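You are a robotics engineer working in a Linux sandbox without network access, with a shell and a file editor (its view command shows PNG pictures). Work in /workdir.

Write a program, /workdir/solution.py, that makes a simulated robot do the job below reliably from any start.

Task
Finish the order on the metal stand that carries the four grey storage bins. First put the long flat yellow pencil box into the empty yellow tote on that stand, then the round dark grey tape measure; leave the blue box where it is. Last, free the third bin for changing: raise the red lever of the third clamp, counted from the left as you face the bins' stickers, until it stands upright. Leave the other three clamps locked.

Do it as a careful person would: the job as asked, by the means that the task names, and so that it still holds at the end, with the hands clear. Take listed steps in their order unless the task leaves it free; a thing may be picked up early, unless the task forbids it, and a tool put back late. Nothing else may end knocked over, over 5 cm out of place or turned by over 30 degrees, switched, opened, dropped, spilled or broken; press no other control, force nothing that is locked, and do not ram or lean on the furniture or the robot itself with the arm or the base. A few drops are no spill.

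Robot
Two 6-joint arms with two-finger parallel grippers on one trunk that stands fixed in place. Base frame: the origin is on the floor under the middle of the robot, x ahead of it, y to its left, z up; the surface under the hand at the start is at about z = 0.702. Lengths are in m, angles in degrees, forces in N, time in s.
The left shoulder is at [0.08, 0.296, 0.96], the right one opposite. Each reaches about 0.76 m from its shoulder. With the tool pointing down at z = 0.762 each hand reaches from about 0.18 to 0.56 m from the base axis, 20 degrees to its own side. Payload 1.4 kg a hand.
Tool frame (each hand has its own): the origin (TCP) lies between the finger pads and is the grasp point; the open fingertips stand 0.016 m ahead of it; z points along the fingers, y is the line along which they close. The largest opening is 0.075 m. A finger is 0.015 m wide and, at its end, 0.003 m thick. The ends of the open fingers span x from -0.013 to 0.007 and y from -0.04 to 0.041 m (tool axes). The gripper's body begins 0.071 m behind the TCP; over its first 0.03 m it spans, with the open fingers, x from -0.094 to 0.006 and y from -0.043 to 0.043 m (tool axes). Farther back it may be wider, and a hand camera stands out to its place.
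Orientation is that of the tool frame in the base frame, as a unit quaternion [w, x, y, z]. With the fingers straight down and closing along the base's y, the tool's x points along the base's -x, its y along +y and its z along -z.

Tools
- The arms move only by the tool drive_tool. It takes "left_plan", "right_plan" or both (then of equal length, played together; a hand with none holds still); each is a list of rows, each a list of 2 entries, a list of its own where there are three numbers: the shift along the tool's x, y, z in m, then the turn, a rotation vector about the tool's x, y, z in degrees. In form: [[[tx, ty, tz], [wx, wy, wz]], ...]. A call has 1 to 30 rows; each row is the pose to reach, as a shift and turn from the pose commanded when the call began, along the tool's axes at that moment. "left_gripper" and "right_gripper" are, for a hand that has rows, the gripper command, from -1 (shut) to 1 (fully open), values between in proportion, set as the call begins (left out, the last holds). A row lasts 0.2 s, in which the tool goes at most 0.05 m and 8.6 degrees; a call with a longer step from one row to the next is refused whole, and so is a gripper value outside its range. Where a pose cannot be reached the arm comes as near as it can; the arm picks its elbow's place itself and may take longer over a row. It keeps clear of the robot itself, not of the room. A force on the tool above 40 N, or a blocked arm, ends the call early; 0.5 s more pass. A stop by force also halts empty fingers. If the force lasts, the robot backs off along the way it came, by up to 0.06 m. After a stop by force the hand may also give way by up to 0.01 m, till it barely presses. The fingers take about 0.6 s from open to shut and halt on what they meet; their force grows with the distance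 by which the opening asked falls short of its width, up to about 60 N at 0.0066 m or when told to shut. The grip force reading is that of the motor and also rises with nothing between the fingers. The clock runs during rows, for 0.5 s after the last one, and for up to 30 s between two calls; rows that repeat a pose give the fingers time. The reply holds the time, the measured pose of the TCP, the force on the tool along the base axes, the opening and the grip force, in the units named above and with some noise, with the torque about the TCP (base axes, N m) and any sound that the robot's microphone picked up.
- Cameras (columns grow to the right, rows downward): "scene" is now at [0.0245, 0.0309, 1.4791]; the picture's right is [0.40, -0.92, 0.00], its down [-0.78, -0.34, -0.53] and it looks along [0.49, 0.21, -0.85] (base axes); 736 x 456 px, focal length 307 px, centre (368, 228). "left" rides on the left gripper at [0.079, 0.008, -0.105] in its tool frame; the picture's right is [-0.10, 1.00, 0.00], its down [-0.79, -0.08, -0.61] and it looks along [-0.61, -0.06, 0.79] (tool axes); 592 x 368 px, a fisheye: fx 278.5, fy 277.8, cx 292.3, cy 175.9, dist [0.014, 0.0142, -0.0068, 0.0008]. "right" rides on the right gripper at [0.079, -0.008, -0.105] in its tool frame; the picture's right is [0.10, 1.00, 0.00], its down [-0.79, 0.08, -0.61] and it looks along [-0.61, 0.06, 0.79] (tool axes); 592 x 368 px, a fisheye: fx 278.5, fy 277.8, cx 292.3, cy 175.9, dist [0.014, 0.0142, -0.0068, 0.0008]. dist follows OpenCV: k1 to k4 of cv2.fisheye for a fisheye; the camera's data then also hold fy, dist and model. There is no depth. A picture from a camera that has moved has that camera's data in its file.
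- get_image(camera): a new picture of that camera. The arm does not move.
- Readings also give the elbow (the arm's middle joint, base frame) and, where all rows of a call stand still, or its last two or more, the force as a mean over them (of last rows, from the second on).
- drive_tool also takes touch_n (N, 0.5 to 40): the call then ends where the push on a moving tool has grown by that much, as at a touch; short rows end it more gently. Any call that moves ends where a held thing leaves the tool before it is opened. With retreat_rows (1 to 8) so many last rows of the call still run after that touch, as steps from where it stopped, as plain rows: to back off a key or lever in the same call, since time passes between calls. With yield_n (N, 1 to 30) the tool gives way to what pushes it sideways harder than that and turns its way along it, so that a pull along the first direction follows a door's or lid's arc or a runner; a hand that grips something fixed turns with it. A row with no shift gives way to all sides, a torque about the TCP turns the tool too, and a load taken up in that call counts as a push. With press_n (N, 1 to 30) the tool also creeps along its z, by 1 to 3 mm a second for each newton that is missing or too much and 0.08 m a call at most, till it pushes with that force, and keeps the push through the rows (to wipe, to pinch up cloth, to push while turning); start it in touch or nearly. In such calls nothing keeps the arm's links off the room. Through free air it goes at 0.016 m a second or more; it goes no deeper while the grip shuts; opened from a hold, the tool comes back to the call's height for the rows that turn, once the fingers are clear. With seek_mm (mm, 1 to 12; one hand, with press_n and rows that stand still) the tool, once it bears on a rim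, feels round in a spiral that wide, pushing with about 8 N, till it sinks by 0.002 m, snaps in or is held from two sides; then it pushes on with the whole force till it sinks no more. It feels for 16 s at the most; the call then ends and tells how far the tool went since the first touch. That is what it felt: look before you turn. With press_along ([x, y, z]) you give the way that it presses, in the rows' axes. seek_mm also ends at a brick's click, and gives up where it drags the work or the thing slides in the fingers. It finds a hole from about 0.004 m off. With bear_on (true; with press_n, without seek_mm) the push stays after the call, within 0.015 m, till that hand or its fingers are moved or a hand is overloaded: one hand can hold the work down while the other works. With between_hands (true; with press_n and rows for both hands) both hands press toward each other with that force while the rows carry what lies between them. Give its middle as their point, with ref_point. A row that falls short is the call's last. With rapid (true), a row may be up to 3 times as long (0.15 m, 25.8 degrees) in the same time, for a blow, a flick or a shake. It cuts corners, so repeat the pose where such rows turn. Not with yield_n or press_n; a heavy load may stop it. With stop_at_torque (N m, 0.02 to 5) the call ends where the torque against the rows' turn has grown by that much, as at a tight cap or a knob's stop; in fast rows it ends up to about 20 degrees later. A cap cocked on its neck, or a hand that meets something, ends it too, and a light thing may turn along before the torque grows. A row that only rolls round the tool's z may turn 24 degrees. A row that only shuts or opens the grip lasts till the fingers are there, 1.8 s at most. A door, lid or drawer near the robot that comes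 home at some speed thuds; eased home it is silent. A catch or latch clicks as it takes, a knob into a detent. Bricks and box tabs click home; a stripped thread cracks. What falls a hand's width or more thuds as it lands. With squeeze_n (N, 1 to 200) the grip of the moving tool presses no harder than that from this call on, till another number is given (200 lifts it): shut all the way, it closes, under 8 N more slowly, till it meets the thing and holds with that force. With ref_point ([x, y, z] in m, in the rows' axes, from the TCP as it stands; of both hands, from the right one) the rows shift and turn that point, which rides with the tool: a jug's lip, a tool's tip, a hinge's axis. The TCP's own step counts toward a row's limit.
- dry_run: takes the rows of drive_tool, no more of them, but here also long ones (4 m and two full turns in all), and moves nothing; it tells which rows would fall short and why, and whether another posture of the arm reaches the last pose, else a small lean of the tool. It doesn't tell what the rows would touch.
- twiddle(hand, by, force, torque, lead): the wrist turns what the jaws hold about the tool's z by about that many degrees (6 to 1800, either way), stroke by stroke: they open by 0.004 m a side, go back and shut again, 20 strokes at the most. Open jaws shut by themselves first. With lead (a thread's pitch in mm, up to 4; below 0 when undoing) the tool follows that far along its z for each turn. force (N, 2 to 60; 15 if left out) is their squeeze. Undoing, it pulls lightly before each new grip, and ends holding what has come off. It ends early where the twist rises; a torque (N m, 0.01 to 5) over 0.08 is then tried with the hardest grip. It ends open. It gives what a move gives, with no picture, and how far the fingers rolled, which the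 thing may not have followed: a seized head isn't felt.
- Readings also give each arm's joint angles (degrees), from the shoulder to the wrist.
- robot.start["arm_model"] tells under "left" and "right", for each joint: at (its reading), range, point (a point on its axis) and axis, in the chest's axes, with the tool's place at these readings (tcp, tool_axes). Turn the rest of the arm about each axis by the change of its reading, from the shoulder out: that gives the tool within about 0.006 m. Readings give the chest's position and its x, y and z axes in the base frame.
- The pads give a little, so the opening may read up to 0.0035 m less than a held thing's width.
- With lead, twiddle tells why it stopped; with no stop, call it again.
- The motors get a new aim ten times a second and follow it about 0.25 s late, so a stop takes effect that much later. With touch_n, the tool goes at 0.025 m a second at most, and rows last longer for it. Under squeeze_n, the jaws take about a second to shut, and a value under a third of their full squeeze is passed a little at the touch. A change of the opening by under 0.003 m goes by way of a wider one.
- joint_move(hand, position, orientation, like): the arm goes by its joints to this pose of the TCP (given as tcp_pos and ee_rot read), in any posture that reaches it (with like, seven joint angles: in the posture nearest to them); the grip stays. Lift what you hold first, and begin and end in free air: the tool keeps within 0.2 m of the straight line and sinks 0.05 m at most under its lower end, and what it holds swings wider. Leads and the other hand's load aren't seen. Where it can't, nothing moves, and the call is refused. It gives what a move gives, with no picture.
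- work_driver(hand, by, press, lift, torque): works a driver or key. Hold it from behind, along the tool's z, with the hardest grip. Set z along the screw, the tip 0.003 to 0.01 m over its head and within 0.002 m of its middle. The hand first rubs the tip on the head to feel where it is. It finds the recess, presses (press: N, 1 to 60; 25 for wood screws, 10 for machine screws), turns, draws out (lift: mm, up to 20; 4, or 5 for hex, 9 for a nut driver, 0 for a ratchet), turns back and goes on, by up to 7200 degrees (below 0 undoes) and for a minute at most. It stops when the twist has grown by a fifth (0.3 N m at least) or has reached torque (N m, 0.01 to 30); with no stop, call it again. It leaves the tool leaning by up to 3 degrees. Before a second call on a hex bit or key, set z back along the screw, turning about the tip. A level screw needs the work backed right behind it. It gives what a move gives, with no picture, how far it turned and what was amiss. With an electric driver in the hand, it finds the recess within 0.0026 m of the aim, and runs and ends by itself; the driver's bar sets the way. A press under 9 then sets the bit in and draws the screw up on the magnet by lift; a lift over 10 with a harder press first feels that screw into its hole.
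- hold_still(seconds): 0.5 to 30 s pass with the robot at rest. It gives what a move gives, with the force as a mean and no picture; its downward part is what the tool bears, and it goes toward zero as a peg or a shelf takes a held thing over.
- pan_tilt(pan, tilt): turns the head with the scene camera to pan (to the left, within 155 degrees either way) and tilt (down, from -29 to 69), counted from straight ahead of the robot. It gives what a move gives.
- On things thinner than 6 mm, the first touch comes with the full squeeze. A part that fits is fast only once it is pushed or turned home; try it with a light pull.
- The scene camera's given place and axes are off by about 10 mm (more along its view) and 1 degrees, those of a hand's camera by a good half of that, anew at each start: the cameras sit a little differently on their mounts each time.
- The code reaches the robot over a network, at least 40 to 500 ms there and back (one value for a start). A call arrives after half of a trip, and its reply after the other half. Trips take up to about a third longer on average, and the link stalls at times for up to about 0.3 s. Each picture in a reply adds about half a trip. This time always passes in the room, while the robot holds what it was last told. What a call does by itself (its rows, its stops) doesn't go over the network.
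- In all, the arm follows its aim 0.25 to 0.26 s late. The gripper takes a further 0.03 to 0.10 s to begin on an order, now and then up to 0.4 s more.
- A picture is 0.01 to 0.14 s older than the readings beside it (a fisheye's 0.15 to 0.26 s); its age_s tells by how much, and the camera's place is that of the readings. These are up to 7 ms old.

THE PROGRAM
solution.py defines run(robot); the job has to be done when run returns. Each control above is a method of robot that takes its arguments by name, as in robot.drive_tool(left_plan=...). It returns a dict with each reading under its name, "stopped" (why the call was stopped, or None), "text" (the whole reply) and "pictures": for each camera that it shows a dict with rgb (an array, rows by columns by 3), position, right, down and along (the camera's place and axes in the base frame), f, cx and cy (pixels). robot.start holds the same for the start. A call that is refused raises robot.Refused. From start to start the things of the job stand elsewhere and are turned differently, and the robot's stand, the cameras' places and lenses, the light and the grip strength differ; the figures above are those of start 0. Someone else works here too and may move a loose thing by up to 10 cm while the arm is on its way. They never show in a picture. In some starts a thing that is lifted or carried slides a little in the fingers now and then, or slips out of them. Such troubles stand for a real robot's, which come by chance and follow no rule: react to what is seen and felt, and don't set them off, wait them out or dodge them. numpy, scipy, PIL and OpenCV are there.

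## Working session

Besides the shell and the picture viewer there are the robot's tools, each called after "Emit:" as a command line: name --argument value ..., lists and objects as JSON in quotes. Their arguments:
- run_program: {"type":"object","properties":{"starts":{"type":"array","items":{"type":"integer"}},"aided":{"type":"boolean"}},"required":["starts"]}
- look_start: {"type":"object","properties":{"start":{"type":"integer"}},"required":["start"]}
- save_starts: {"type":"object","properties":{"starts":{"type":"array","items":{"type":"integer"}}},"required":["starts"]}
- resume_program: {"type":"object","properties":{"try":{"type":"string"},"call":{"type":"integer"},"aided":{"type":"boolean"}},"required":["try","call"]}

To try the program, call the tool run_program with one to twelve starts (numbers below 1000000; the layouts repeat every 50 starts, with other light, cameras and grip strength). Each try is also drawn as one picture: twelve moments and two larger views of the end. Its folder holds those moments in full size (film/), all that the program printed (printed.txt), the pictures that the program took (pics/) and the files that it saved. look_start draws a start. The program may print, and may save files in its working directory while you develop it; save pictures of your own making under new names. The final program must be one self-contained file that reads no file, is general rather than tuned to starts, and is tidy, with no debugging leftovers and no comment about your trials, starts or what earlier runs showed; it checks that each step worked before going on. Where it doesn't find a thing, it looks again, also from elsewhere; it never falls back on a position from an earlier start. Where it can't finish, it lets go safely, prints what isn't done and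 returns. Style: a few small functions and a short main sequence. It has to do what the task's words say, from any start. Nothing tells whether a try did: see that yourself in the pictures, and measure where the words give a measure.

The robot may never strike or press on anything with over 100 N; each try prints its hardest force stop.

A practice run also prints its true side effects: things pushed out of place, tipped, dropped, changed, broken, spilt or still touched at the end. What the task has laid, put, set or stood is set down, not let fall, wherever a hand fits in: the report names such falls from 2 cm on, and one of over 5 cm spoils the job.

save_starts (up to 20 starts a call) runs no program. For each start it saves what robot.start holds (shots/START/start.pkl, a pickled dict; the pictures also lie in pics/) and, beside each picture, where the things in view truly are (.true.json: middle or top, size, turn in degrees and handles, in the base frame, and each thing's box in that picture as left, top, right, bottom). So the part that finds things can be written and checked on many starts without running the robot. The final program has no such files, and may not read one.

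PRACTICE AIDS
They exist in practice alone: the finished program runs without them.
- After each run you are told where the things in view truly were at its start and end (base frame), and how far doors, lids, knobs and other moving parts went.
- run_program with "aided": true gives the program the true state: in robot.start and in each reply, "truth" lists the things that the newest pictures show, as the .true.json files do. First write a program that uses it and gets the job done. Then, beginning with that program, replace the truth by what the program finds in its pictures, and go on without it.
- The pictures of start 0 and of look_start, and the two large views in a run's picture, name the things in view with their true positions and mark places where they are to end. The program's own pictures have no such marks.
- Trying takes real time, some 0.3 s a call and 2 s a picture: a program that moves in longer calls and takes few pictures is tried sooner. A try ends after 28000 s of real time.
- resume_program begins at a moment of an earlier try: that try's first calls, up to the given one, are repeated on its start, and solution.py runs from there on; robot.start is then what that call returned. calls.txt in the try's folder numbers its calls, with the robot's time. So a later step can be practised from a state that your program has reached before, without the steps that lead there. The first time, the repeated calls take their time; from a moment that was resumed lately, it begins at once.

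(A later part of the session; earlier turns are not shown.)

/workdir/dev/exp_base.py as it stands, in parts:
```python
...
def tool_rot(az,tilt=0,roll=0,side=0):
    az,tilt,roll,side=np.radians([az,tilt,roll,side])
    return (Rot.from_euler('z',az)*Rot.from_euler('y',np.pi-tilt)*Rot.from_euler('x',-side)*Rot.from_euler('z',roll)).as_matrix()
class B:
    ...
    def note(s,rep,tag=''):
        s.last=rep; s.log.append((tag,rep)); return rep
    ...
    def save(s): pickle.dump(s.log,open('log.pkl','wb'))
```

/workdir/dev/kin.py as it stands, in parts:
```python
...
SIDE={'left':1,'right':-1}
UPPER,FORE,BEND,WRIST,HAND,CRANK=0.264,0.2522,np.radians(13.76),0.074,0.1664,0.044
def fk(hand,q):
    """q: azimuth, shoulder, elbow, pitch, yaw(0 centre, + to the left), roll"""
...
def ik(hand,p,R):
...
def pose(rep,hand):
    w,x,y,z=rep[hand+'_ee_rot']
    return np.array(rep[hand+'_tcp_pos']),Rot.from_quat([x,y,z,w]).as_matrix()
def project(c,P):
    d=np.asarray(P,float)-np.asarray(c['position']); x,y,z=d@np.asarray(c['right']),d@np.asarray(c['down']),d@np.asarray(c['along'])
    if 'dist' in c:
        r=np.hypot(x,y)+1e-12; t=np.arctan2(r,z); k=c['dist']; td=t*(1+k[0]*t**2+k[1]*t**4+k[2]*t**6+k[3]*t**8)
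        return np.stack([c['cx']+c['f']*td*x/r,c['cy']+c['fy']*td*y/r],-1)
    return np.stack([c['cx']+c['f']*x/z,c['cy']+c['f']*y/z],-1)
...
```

View /workdir/dev/z.png

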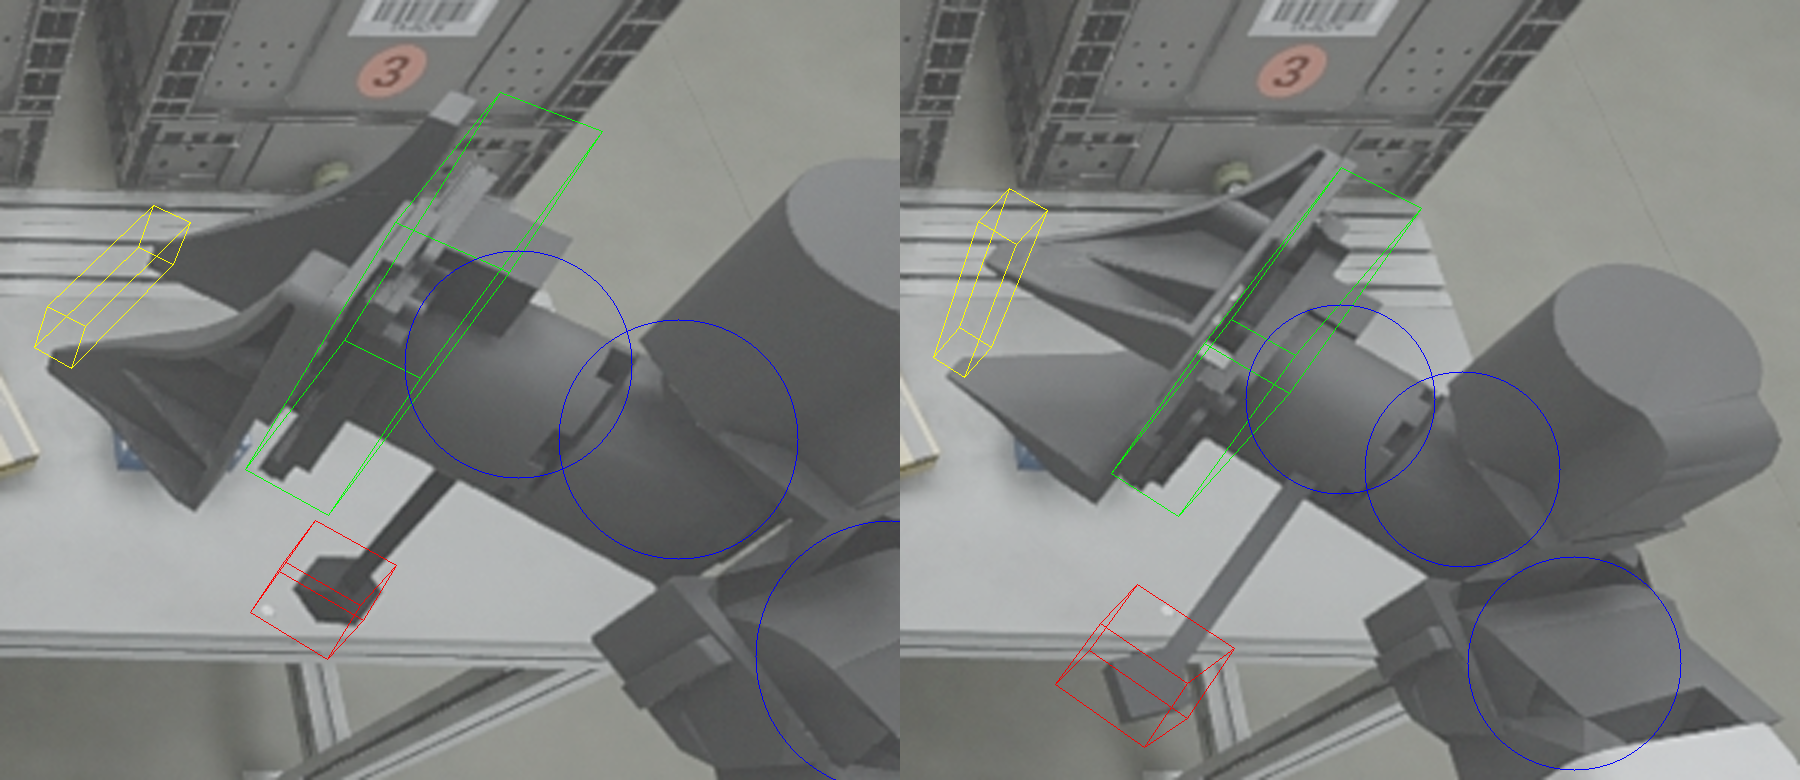

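```bash
cd /workdir; cat > dev/t3.py <<'E'
import pickle,sys; sys.path.insert(0,'dev')
from kin import *
L=pickle.load(open('runs/004_start1/log.pkl','rb'))
pics=[(t,r['pictures'][t]) for t,r in L if t in('scene','right','left')]
c=pics[0][1]; off=np.array([180,90]); S=4
im=cv2.resize(np.clip((c['rgb'][90:370,180:480,::-1]/255.)**0.7*255,0,255).astype(np.uint8),None,fx=S,fy=S,interpolation=cv2.INTER_CUBIC)
def rr(a,b,r,z,cx,cy,yaw):
    P=[]
    for k,(sx,sy) in enumerate([(1,1),(-1,1),(-1,-1),(1,-1)]):
        for t in np.linspace(0,np.pi/2,5)+k*np.pi/2: P.append([sx*(a-r)+r*np.cos(t),sy*(b-r)+r*np.sin(t),z])
    return np.array(P)@Rot.from_euler('z',yaw,degrees=True).as_matrix().T+[cx,cy,0]
def poly(P,col,cl=True): cv2.polylines(im,[((project(c,P)-off)*S).astype(np.int32)],cl,col,1)
poly(rr(.125,.18,.03,.942,.543,.207,100),(0,255,0)); poly(rr(.09,.14,.025,.702,.543,.207,100),(0,0,255))
poly([[.8,-.222,.71],[.8,.178,.71],[.8,.178,1.03],[.8,-.222,1.03]],(255,255,0))
poly([[.32,-.7,.702],[.32,.6,.702]],(255,0,255)); poly([[.615,-.022,.749],[.7,-.022,.73]],(0,255,255))
c=pics[7][1]; im1=im; off=np.array([250,0]);S=4
im=cv2.resize(np.clip((c['rgb'][0:280,250:480,::-1]/255.)**0.6*255,0,255).astype(np.uint8),None,fx=S,fy=S,interpolation=cv2.INTER_CUBIC)
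poly([[.615,-.022,.749],[.7,-.022,.73],[.8,-.022,.73]],(0,255,255),False)
cv2.imwrite('dev/z.png',cv2.resize(np.hstack([im1,im]),None,fx=.8,fy=.8,interpolation=cv2.INTER_AREA))
E
python3 dev/t3.py
```

```text
(no output)
```

View /workdir/dev/z.png

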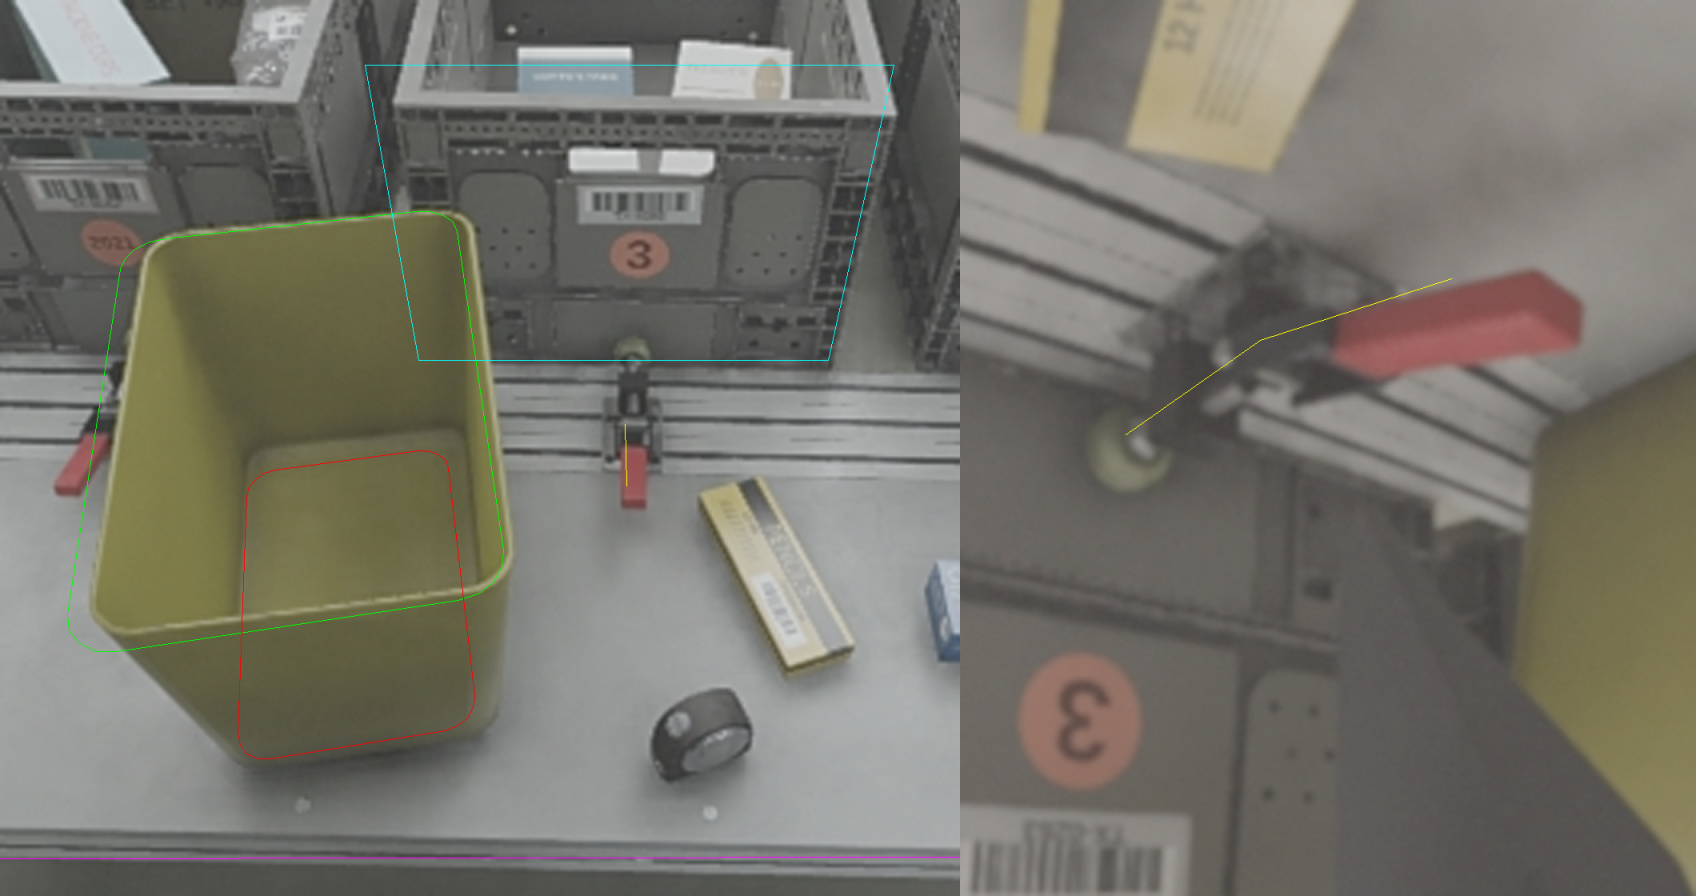

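```bash
cd /workdir; cat > dev/feas.py <<'E'
import json,pickle,sys,time; sys.path.insert(0,'dev')
from kin import *
np.set_printoptions(precision=3,suppress=True,linewidth=170)
UP=np.array([0,0,1.])
def truth(s):
    T={}
    for c in ['scene','left','right']:
        for t in json.load(open(f'shots/{s}/pics/000_{c}.true.json'))['things']: T[t['name']]=t
    if 'third clamp lever' in T: piv=np.array(T['third clamp lever']['pivot'])
    else: piv=np.array(T['fourth clamp lever']['pivot'])+[0,.484,0]
    g=lambda n:np.array([*T[n]['centre'][:2],np.radians(T[n]['yaw'])])
    return dict(tote=g('spare tote'),box=g('pencil box'),tape=g('tape measure'),blue=g('stationery box'),piv=piv)
HS=np.array([[x,y,-.065,.012] for x in(-.082,0) for y in(-.052,.052)]+[[.088,0,-.117,.022],[-.044,0,-.11,.033]])
def body(hand,p,R):
    x,z=R[...,0],R[...,2]; base=np.array([0.06,0.3*SIDE[hand],0.96]); Wp=p-HAND*z-CRANK*x; W=Wp-base
    a=np.arctan2(W[:,1],W[:,0]); r=np.stack([np.cos(a),np.sin(a),0*a],1); n=np.cross(UP,r)
    d=lambda t:r*np.sin(t)[:,None]+UP*np.cos(t)[:,None]
    q5=np.arcsin((z*n).sum(1)); t=np.arctan2((z*r).sum(1),z[:,2])%(2*np.pi)
    u=(W*r).sum(1)-0.02-WRIST*np.sin(t); v=W[:,2]-WRIST*np.cos(t)
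    c=np.clip((u*u+v*v-UPPER**2-FORE**2)/(2*UPPER*FORE),-1,1); e=np.arccos(c)
    q2=np.arctan2(u,v)-np.arctan2(FORE*np.sin(e),UPPER+FORE*c); q3=e+BEND
    x0=d(t+np.pi/2); y0=np.cross(z,x0); q6=np.arctan2((x*y0).sum(1),(x*x0).sum(1))
    q=np.degrees(np.stack([a,q2,q3,t-q2-q3,q5,q6],1))
    ok=(q[:,2]>35)&(q[:,2]<165)&(abs(q[:,3])<84)&(abs(q[:,4])<80)&(abs(q[:,5])<112)
    E=base+.02*r+UPPER*d(q2); J=Wp-WRIST*d(t); f=d(q2+q3)
    P=[J-f*k for k in(.05,.09,.13,.17,.21)]+[J,Wp,Wp-.06*x0,J-.04*x0+.02*d(t)]
    rad=[.03]*5+[.042,.035,.04,.035]+list(HS[:,3])
    P=np.concatenate([np.stack(P,1),p[:,None]+np.einsum('nij,kj->nki',R,HS[:,:3])],1)
    return q,ok,P,np.array(rad)
def local(P,o):
    c,s=np.cos(o[2]),np.sin(o[2]); x,y=P[...,0]-o[0],P[...,1]-o[1]; return c*x+s*y,-s*x+c*y
def tote2d(P,o):
    x,y=local(P,o); k=np.clip((.942-P[...,2])/.24,0,1)*.022
    a,b=abs(x)-(.121-k-.03),abs(y)-(.176-k-.03)
    return np.hypot(np.maximum(a,0),np.maximum(b,0))+np.minimum(np.maximum(a,b),0)-.03
def sdf(P,w):
    t=np.hypot(tote2d(P,w['tote']),np.maximum(P[...,2]-.942,0))-.002
    b=np.hypot(np.maximum(w['piv'][0]+.095-P[...,0],0),np.maximum(P[...,2]-1.01,0))
    return np.minimum(np.minimum(t,b),P[...,2]-.702+.02)
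def clear(hand,p,R,w):
    q,ok,P,rad=body(hand,p,R); out=np.full(len(p),-1.); out[ok]=(sdf(P[ok],w)-rad).min(1); return out
def tool(yaw,al,be): return (Rot.from_euler('ZYX',np.stack([yaw+np.pi,np.pi+al,be],1))).as_matrix()
def corners(p,yaw,a,b):
    c,s=np.cos(yaw),np.sin(yaw)
    return np.stack([p+np.stack([c*i*a-s*j*b,s*i*a+c*j*b,0*c],1) for i in(-1,0,1) for j in(-1,1)],1)
if __name__=='__main__':
  rng=np.random.default_rng(0); N=40000
  for s in range(30):
    w=truth(s); o=f'{s:2d} '
    for h in SIDE:
        p=np.c_[w['tote'][:2]+rng.uniform(-.12,.12,(N,2)),np.full(N,.73)]; yaw=rng.uniform(-np.pi,np.pi,N); al,be=np.radians(rng.uniform(-25,25,N)),np.radians(rng.uniform(-12,12,N))
        c=clear(h,p,tool(yaw,al,be),w); c2=np.minimum(c,-tote2d(corners(p,yaw,.09,.03),w['tote']).max(1))
        o+=f' tote {h[0]} {c2.max():6.3f}'
    for n,z in[('box',.722),('tape',.75)]:
        o+=' |'+n
        for h in SIDE:
            M=4000; yaw=w[n][2]+np.pi*rng.integers(0,2,M); p=np.c_[np.tile(w[n][:2],(M,1)),np.full(M,z)]; al,be=np.radians(rng.uniform(-30,30,M)),np.radians(rng.uniform(-20,20,M))
            c=clear(h,p,tool(yaw,al,be),w); g=c>.025; o+=f' {h[0]} {c.max():6.3f} b{np.degrees(abs(be[g]).min()) if g.any() else 99:3.0f}'
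    p=np.c_[rng.uniform(w['piv'][0]-.36,.55,N),rng.uniform(-.25,.2,N),np.full(N,.722)]; yaw=rng.uniform(-np.pi,np.pi,N); C=corners(p,yaw,.09,.03)
    keep=(tote2d(C,w['tote']).min(1)>.02)&(C[...,0].min(1)>w['piv'][0]-.38); p,yaw=p[keep][:3000],yaw[keep][:3000]; M=len(p); best=[]
    for h in SIDE:
        best.append(np.max([clear(h,p,tool(yaw+f,np.full(M,np.radians(a)),np.full(M,np.radians(b))),w) for f in(0,np.pi) for a in(-20,-10,0,10,20) for b in(-8,0,8)],0))
    m=np.minimum(*best); k=m.argmax(); print(o,f'| relay {m[k]:.3f}',p[k,:2],int(np.degrees(yaw[k])%180))
E
time python3 dev/feas.py
```

```text
 0  tote l  0.035 tote r -0.032 |box l -1.000 b 99 r  0.086 b  0 |tape l  0.089 b  0 r  0.103 b  0 | relay 0.089 [ 0.411 -0.125] 95
 1  tote l  0.036 tote r -0.025 |box l -1.000 b 99 r  0.092 b  0 |tape l  0.091 b  0 r  0.093 b  0 | relay 0.092 [ 0.36  -0.128] 94
 2  tote l  0.038 tote r -0.013 |box l -1.000 b 99 r  0.090 b  0 |tape l -1.000 b 99 r  0.070 b  0 | relay 0.076 [ 0.412 -0.16 ] 91
 3  tote l  0.037 tote r -0.008 |box l  0.069 b 16 r  0.093 b  0 |tape l  0.077 b  0 r  0.077 b  0 | relay 0.092 [ 0.325 -0.153] 101
 4  tote l  0.039 tote r  0.015 |box l -1.000 b 99 r  0.093 b  0 |tape l  0.048 b  6 r  0.044 b  5 | relay 0.043 [ 0.468 -0.144] 16
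 5  tote l  0.037 tote r -1.000 |box l -1.000 b 99 r  0.092 b  0 |tape l  0.120 b  0 r  0.121 b  0 | relay 0.093 [ 0.426 -0.006] 122
 6  tote l  0.040 tote r -0.001 |box l -1.000 b 99 r  0.076 b 11 |tape l  0.049 b  0 r  0.062 b  0 | relay 0.089 [ 0.402 -0.144] 129
 7  tote l  0.035 tote r -0.029 |box l -1.000 b 99 r  0.093 b  0 |tape l  0.086 b  0 r  0.095 b  0 | relay 0.093 [ 0.391 -0.107] 23
 8  tote l  0.038 tote r -0.013 |box l -1.000 b 99 r  0.093 b  0 |tape l  0.027 b 19 r  0.070 b  0 | relay 0.089 [ 0.402 -0.12 ] 123
 9  tote l  0.034 tote r  0.000 |box l -1.000 b 99 r  0.092 b  0 |tape l  0.094 b  0 r  0.105 b  0 | relay 0.092 [ 0.36  -0.131] 141
10  tote l  0.035 tote r -0.004 |box l -1.000 b 99 r  0.093 b  0 |tape l  0.066 b  3 r  0.099 b  0 | relay 0.082 [ 0.368 -0.172] 97
11  tote l  0.038 tote r -0.030 |box l -1.000 b 99 r  0.093 b  0 |tape l  0.113 b  0 r  0.115 b  0 | relay 0.093 [ 0.388 -0.056] 110
12  tote l  0.037 tote r -0.021 |box l -1.000 b 99 r  0.093 b  0 |tape l  0.038 b  4 r  0.105 b  0 | relay 0.082 [ 0.425 -0.143] 103
13  tote l  0.036 tote r -1.000 |box l -1.000 b 99 r  0.093 b  0 |tape l  0.121 b  0 r  0.121 b  0 | relay 0.093 [ 0.43  -0.072] 58
14  tote l  0.041 tote r -0.013 |box l -1.000 b 99 r  0.093 b  0 |tape l  0.098 b  0 r  0.084 b  0 | relay 0.089 [ 0.42  -0.133] 152
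15  tote l  0.038 tote r -0.035 |box l -1.000 b 99 r  0.093 b  0 |tape l  0.103 b  2 r  0.109 b  0 | relay 0.093 [ 0.376 -0.064] 104
16  tote l  0.023 tote r -0.062 |box l -1.000 b 99 r  0.077 b 14 |tape l -1.000 b 99 r  0.121 b  0 | relay 0.089 [ 0.416 -0.106] 91
17  tote l  0.036 tote r -0.028 |box l -1.000 b 99 r  0.093 b  0 |tape l  0.120 b  0 r  0.121 b  0 | relay 0.092 [ 0.379 -0.111] 93
18  tote l  0.037 tote r -0.008 |box l -1.000 b 99 r  0.093 b  0 |tape l -1.000 b 99 r  0.121 b  0 | relay 0.068 [ 0.406 -0.16 ] 92
19  tote l  0.035 tote r -0.035 |box l  0.055 b  6 r  0.073 b  0 |tape l -1.000 b 99 r -0.003 b 99 | relay 0.079 [ 0.405 -0.156] 88
20  tote l  0.035 tote r -1.000 |box l -1.000 b 99 r  0.091 b  0 |tape l  0.110 b  0 r  0.110 b  0 | relay 0.093 [0.428 0.005] 172
21  tote l  0.016 tote r -0.037 |box l -1.000 b 99 r  0.089 b  0 |tape l  0.056 b  5 r  0.077 b  0 | relay 0.082 [ 0.415 -0.148] 97
22  tote l  0.036 tote r -0.015 |box l -1.000 b 99 r  0.093 b  0 |tape l  0.025 b 99 r  0.055 b  4 | relay 0.092 [ 0.371 -0.12 ] 102
23  tote l  0.038 tote r -0.070 |box l -1.000 b 99 r  0.086 b  2 |tape l  0.114 b  2 r  0.121 b  0 | relay 0.092 [ 0.43  -0.074] 108
24  tote l  0.036 tote r  0.019 |box l -1.000 b 99 r  0.093 b  0 |tape l -1.000 b 99 r  0.075 b  0 | relay -1.000 [ 0.465 -0.184] 9
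25  tote l  0.040 tote r -0.031 |box l -1.000 b 99 r  0.093 b  0 |tape l  0.107 b  0 r  0.121 b  0 | relay 0.092 [ 0.386 -0.097] 100
26  tote l  0.036 tote r -0.044 |box l -1.000 b 99 r  0.089 b  0 |tape l  0.104 b  6 r  0.111 b  0 | relay 0.089 [ 0.408 -0.129] 86
27  tote l  0.035 tote r -0.015 |box l -1.000 b 99 r  0.091 b  0 |tape l  0.073 b  0 r  0.061 b  0 | relay 0.070 [ 0.475 -0.114] 21
28  tote l  0.038 tote r  0.038 |box l -1.000 b 99 r  0.093 b  0 |tape l -1.000 b 99 r  0.037 b  5 | relay 0.061 [ 0.369 -0.176] 4
29  tote l  0.038 tote r -0.031 |box l -1.000 b 99 r  0.093 b  0 |tape l -1.000 b 99 r  0.121 b  0 | relay 0.093 [ 0.348 -0.086] 120
real	0m20.205s
user	0m19.778s
sys	0m0.603s
```

```bash
cd /workdir; cat > dev/e2.py <<'E'
def run(robot):
    b=B(robot); rng=np.random.default_rng(0); h='right'
    try:
        p,R=pose(b.last,h); p=np.array([0.4,-0.35,0.92]); R=tool_rot(0)
        x,y,z,w=Rot.from_matrix(R).as_quat()
        r=b.note(robot.joint_move(hand=h,position=list(p),orientation=[w,x,y,z])); aim=ik(h,p,R)
        def show(tag,tgt):
            q=ik(h,*pose(b.last,h)); print(tag,'t',b.last['time_s'],'aim-meas',np.degrees(aim-q).round(2),'err mm',((pose(b.last,h)[0]-fk(h,tgt)[0])*1000).round(1),'F',b.last[h+'_ft_force'],b.last['stopped']); return q
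        show('jm',aim)
        def go(q,**kw):
            nonlocal aim
            p0,R0,_=fk(h,aim); p1,R1,_=fk(h,q); n=int(max(np.linalg.norm(p1-p0)/.03,Rot.from_matrix(R0.T@R1).magnitude()/.1))+1
            rows=[]
            for k in range(1,n+1):
                p,R,_=fk(h,aim+(q-aim)*k/n); rows.append([list(R0.T@(p-p0)),list(np.degrees(Rot.from_matrix(R0.T@R).as_rotvec()))])
            b.note(robot.drive_tool(**{h+'_plan':rows},**kw)); aim=q
        for P,RR in [([.5,-.4,.85],tool_rot(0,5,40)),([.5,-.4,.8],tool_rot(0,5,40)),([.503,-.396,.8],tool_rot(0,5,42)),([.4,-.5,.9],tool_rot(0,0,-60)),([.62,-.35,.86],tool_rot(0,35,-20)),([.45,-.55,.76],tool_rot(0,0,0))]:
            t=ik(h,np.array(P),RR); print('move',np.degrees(t-aim).round(1)); go(t); q=show(' a',t)
            b.note(robot.hold_still(seconds=1.0)); q=show(' h',t)
            for i in range(3):
                go(aim+t-q); q=show(' c',t)
        for k in range(10):
            p,R,_=fk(h,aim); go(ik(h,p-[0,0,.008],R)); show('down %.4f'%b.last[h+'_tcp_pos'][2],aim)
        go(t); show('up',t)
        p,R,_=fk(h,aim); go(ik(h,p-[0,0,.08],R),touch_n=6); show('touch %.4f'%b.last[h+'_tcp_pos'][2],aim); print([l for l in b.last['text'].split('\n') if not l.startswith(('left_','right_','chest'))])
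        aim=ik(h,*pose(b.last,h)); go(t); show('up',t)
        x,y,z,w=Rot.from_matrix(RR).as_quat()
        r=b.note(robot.joint_move(hand=h,position=list(P),orientation=[w,x,y,z])); show('jm',t)
    finally: b.save()
E
cat dev/kin.py dev/exp_base.py dev/e2.py > solution.py
```

```text
(no output)
```

Emit:
run_program --starts '[1]' --aided true

```text
start 1: the program ran to its end; ended at 69 s after 45 calls; force stops 0; side effects: none; picture: runs/005_start1/film.png
truly, at the start (base frame, m): pencil box middle [0.551, -0.14, 0.714], turned -160.0 degrees; spare tote middle [0.543, 0.207, 0.822], turned 100.0 degrees; tape measure middle [0.396, -0.074, 0.735], turned 113.0 degrees; third clamp lever middle [0.64, -0.022, 0.743], turned to -0.0 degrees (shut 0.0, open 100.0); stationery box middle [0.511, -0.32, 0.724], turned -90.0 degrees; fourth clamp lever middle [0.64, -0.506, 0.743], turned to -0.0 degrees (shut 0.0, open 100.0)
truly, at the end (base frame, m): pencil box middle [0.551, -0.14, 0.714], turned -160.0 degrees; spare tote middle [0.543, 0.207, 0.822], turned 100.0 degrees; tape measure middle [0.396, -0.074, 0.735], turned 113.0 degrees; third clamp lever middle [0.64, -0.022, 0.743], turned to -0.0 degrees (shut 0.0, open 100.0); fourth clamp lever middle [0.64, -0.506, 0.743], turned to -0.0 degrees (shut 0.0, open 100.0); stationery box middle [0.511, -0.32, 0.724], turned -90.0 degrees; fourth clamp plunger middle [0.747, -0.506, 0.73], slid to 0.0004 (shut -0.001, open 0.024); fourth clamp tip middle [0.791, -0.506, 0.73], slid to 0.002 (shut 0.0, open 0.005)
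truly, parts that move: third clamp lever turns from 0 (shut) to 100 (open) degrees: -0 at the start, -0 to -0 on the way, -0 at the end; fourth clamp lever turns from 0 (shut) to 100 (open) degrees: -0 at the start, -0 to -0 on the way, -0 at the end; third clamp plunger slides from -1 (shut) to 24 (open) mm: 0.4 at the start, 0.4 to 0.4 on the way, 0.4 at the end; third clamp tip slides from 0 (shut) to 5 (open) mm: 2 at the start, 2 to 2 on the way, 2 at the end; fourth clamp plunger slides from -1 (shut) to 24 (open) mm: 0.4 at the start, 0.4 to 0.4 on the way, 0.4 at the end; fourth clamp tip slides from 0 (shut) to 5 (open) mm: 2 at the start, 2 to 2 on the way, 2 at the end
.19 -0.03  0.04] err mm [ 1.2 -2.1  4.5] F [-2.3, 1.8, 1.0] None
 h t 46.4 aim-meas [ 0.14  0.43  0.28 -0.21 -0.03  0.03] err mm [ 1.3 -2.   4.5] F [-5.2, 3.4, 1.6] None
 c t 47.5 aim-meas [ 0.12  0.28  0.67 -0.39 -0.19  0.  ] err mm [1.  0.2 0.2] F [3.6, -3.7, -0.1] None
 c t 48.8 aim-meas [ 0.2  -0.    0.85 -0.45 -0.23 -0.03] err mm [-0.5 -0.3 -1.5] F [0.1, -0.2, 0.8] None
 c t 49.9 aim-meas [ 0.24 -0.21  0.91 -0.46 -0.27  0.13] err mm [-0.5 -0.1 -1.4] F [3.5, -2.5, -1.0] None
down 0.7537 t 51.2 aim-meas [ 0.17  0.29  0.7  -0.49 -0.29  0.06] err mm [ 2.2 -1.9  4.9] F [-6.4, 2.3, 2.3] None
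down 0.7489 t 52.4 aim-meas [ 0.11  0.66  0.8  -0.39 -0.22 -0.01] err mm [ 4.5 -2.8  8.1] F [0.1, -1.1, 0.9] None
down 0.7379 t 53.6 aim-meas [ 0.14  0.17  0.99 -0.66 -0.29  0.03] err mm [ 2.9 -2.   5.1] F [0.0, -1.3, 1.8] None
down 0.7314 t 54.9 aim-meas [ 0.05  0.29  1.15 -0.63 -0.2   0.05] err mm [ 4.6 -2.4  6.6] F [-5.2, 2.3, 3.1] None
down 0.7222 t 56.0 aim-meas [ 0.12  0.27  0.89 -0.51 -0.24  0.12] err mm [ 3.5 -2.4  5.4] F [-0.1, -0.5, 0.8] None
down 0.7202 t 57.2 aim-meas [ 0.18  1.08  0.73 -1.05 -0.3   0.06] err mm [ 3.6 -2.7 11.4] F [-2.6, 1.3, 2.7] None
down 0.7197 t 58.5 aim-meas [ 0.08  2.07  0.51 -1.81 -0.05  0.08] err mm [ 3.6 -2.7 18.9] F [-4.5, 3.5, 6.0] None
down 0.7188 t 59.6 aim-meas [-0.02  2.66  0.94 -3.06  0.48 -0.14] err mm [ 3.4 -3.2 26. ] F [-7.9, 4.4, 7.8] None
down 0.7179 t 60.8 aim-meas [-0.24  3.61  0.68 -3.72  0.99 -0.47] err mm [ 3.8 -2.8 33.1] F [-10.0, 6.3, 12.0] None
down 0.7175 t 62.1 aim-meas [-0.21  4.05  1.52 -5.45  1.38 -0.56] err mm [ 3.2 -4.  40.7] F [-8.0, 6.0, 13.1] None
up t 63.6 aim-meas [-0.02 -1.34  1.1  -0.08  0.58 -0.25] err mm [ 0.  -1.6 -6.2] F [6.8, -2.9, -1.3] None
touch 0.7326 t 66.2 aim-meas [-0.05  6.11  0.27 -6.13  0.65 -0.17] err mm [ 1.8 -2.6 52.6] F [1.0, -1.2, -1.5] stopped in row 2 (right hand): the force on the tool changed by as much as was asked; the commanded pose now lies on the row's line, as far along as the tool got
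['time_s: 66.2', "right joints allow a turn about the tool's z of: [150.0, -90.0]", 'head pan, tilt: [-0.7, 52.9]', "stopped in row 2 (right hand): the force on the tool changed by as much as was asked; the commanded pose now lies on the row's line, as far along as the tool got"]
up t 67.3 aim-meas [-0.   -0.52  0.11 -0.24  0.24 -0.23] err mm [-2.3  0.7 -3.4] F [5.1, -3.4, -1.9] None
jm t 68.6 aim-meas [-0.05 -0.52 -0.09 -0.04  0.24 -0.28] err mm [-2.3  1.2 -4.2] F [-3.5, 2.4, -0.4] None
```

```bash
cd /workdir; head -40 $(ls -d runs/* | tail -1)/printed.txt
```

```text
jm t 1.1 aim-meas [-0.11 -0.33 -0.52  0.29  0.19 -0.23] err mm [-1.5  0.5 -3.9] F [-5.7, 1.2, -1.9] None
move [ -8.2  23.2 -22.6  -5.4   1.3  31.9]
 a t 3.7 aim-meas [-0.17  0.46  0.04 -0.29  0.22  0.54] err mm [-0.3  0.4  3.6] F [-8.9, 3.7, -1.6] None
 h t 5.7 aim-meas [-0.15  0.42  0.13 -0.34  0.22  0.56] err mm [-0.2  0.2  3.7] F [-6.4, 1.9, 0.2] None
 c t 6.8 aim-meas [-0.29  0.81 -0.26  0.33  0.39  0.5 ] err mm [1.8 0.2 1.1] F [-1.5, 0.9, 0.7] None
 c t 8.0 aim-meas [-0.08  0.94 -0.37  0.68  0.18  0.31] err mm [ 1.  -1.2  0.5] F [0.7, 0.1, -0.2] None
 c t 9.1 aim-meas [-0.01  0.67 -0.03  0.16  0.02  0.09] err mm [-0.9  0.3 -0.4] F [0.3, -0.3, 0.6] None
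move [ 0.1  2.2  6.2 -9.7 -0.2 -0.3]
 a t 10.5 aim-meas [ 0.03  0.52  0.19 -0.24 -0.08 -0.15] err mm [ 1.5 -0.3  4.8] F [2.5, -0.4, 1.5] None
 h t 12.5 aim-meas [-0.01  0.55  0.07 -0.15 -0.08 -0.19] err mm [1.4 0.1 4.5] F [-0.9, 0.1, 1.1] None
 c t 13.8 aim-meas [ 0.    0.67 -0.11  0.02 -0.08 -0.1 ] err mm [ 0.  -0.2  0.2] F [-1.8, 0.2, 0.6] None
 c t 14.9 aim-meas [-0.04  0.81 -0.3   0.19 -0.08 -0.06] err mm [0.1 0.3 0.2] F [-2.9, -0.4, 1.7] None
 c t 16.1 aim-meas [-0.08  0.93 -0.5   0.38 -0.08 -0.02] err mm [0.1 0.3 0.1] F [-1.4, 0.9, 1.3] None
move [ 0.4 -0.5 -0.2  0.   0.1  2.4]
 a t 17.3 aim-meas [ 0.1   0.35 -0.3   0.11 -0.16  0.21] err mm [-0.4 -0.4  1.5] F [-0.4, -0.4, 1.4] None
 h t 19.4 aim-meas [ 0.1   0.37 -0.36  0.15 -0.16  0.22] err mm [-0.5 -0.4  1.4] F [-0.2, -0.4, 0.8] None
 c t 20.6 aim-meas [ 0.15  0.76 -0.79  0.45 -0.18  0.39] err mm [-0.2 -0.4  1.2] F [-1.3, 0.3, 0.9] None
 c t 21.7 aim-meas [ 0.24  0.76 -0.59  0.3  -0.33  0.23] err mm [ 0.5 -0.3  0.9] F [-6.7, 1.1, -0.2] None
 c t 22.9 aim-meas [ 0.19  0.82 -0.58  0.35 -0.12  0.05] err mm [ 0.5 -0.2  0.4] F [-0.1, -0.2, -0.1] None
move [  -9.1  -24.6   18.2   10.7   -1.  -111.2]
 a t 27.4 aim-meas [ 0.12 -1.06  1.03 -0.25 -0.2  -0.13] err mm [ 2.5 -1.4 -2.7] F [5.5, -0.6, -0.5] None
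 h t 29.3 aim-meas [ 0.14 -1.08  1.04 -0.23 -0.2  -0.27] err mm [ 2.4 -1.5 -2.8] F [4.9, -1.8, 0.2] None
 c t 30.5 aim-meas [ 0.12 -0.83  0.73 -0.27 -0.27 -0.28] err mm [-1.2  0.9  0.3] F [4.3, -2.2, 0.8] None
 c t 31.8 aim-meas [ 0.09 -0.55  0.34 -0.15 -0.27 -0.32] err mm [-1.   0.7  0.1] F [1.0, -0.5, -0.2] None
 c t 32.9 aim-meas [ 0.07 -0.37  0.06 -0.16 -0.34 -0.24] err mm [-0.9  0.8  0. ] F [-3.8, 1.6, -1.0] None
move [ 20.   18.  -15.4 -37.2   2.6  61.1]
 a t 35.9 aim-meas [ 0.24  0.29  0.01 -0.36  0.11  0.56] err mm [-1.  -3.   2.2] F [-2.2, -0.4, 1.3] None
 h t 37.8 aim-meas [ 0.28  0.34 -0.1  -0.24 -0.05  0.55] err mm [-0.9 -2.9  2.3] F [-4.1, 0.9, 1.5] None
 c t 39.0 aim-meas [ 0.31  0.31  0.04 -0.61 -0.08  0.37] err mm [-0.9  0.  -0.2] F [-5.8, -0.1, 0.6] None
 c t 40.1 aim-meas [ 0.33  0.3   0.14 -0.49 -0.11  0.19] err mm [ 0.9 -0.1  0.7] F [-7.8, -0.1, 0.4] None
 c t 41.3 aim-meas [ 0.33  0.35  0.14 -0.17 -0.09  0.14] err mm [ 1.3 -0.1  1.1] F [2.0, -0.4, 0.5] None
move [-26.3  17.8 -15.5  32.7  -2.2  -6.8]
 a t 44.2 aim-meas [ 0.16  0.45  0.26 -0.19 -0.03  0.04] err mm [ 1.2 -2.1  4.5] F [-2.3, 1.8, 1.0] None
 h t 46.4 aim-meas [ 0.14  0.43  0.28 -0.21 -0.03  0.03] err mm [ 1.3 -2.   4.5] F [-5.2, 3.4, 1.6] None
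 c t 47.5 aim-meas [ 0.12  0.28  0.67 -0.39 -0.19  0.  ] err mm [1.  0.2 0.2] F [3.6, -3.7, -0.1] None
 c t 48.8 aim-meas [ 0.2  -0.    0.85 -0.45 -0.23 -0.03] err mm [-0.5 -0.3 -1.5] F [0.1, -0.2, 0.8] None
 c t 49.9 aim-meas [ 0.24 -0.21  0.91 -0.46 -0.27  0.13] err mm [-0.5 -0.1 -1.4] F [3.5, -2.5, -1.0] None
down 0.7537 t 51.2 aim-meas [ 0.17  0.29  0.7  -0.49 -0.29  0.06] err mm [ 2.2 -1.9  4.9] F [-6.4, 2.3, 2.3] None
down 0.7489 t 52.4 aim-meas [ 0.11  0.66  0.8  -0.39 -0.22 -0.01] err mm [ 4.5 -2.8  8.1] F [0.1, -1.1, 0.9] None
down 0.7379 t 53.6 aim-meas [ 0.14  0.17  0.99 -0.66 -0.29  0.03] err mm [ 2.9 -2.   5.1] F [0.0, -1.3, 1.8] None
```

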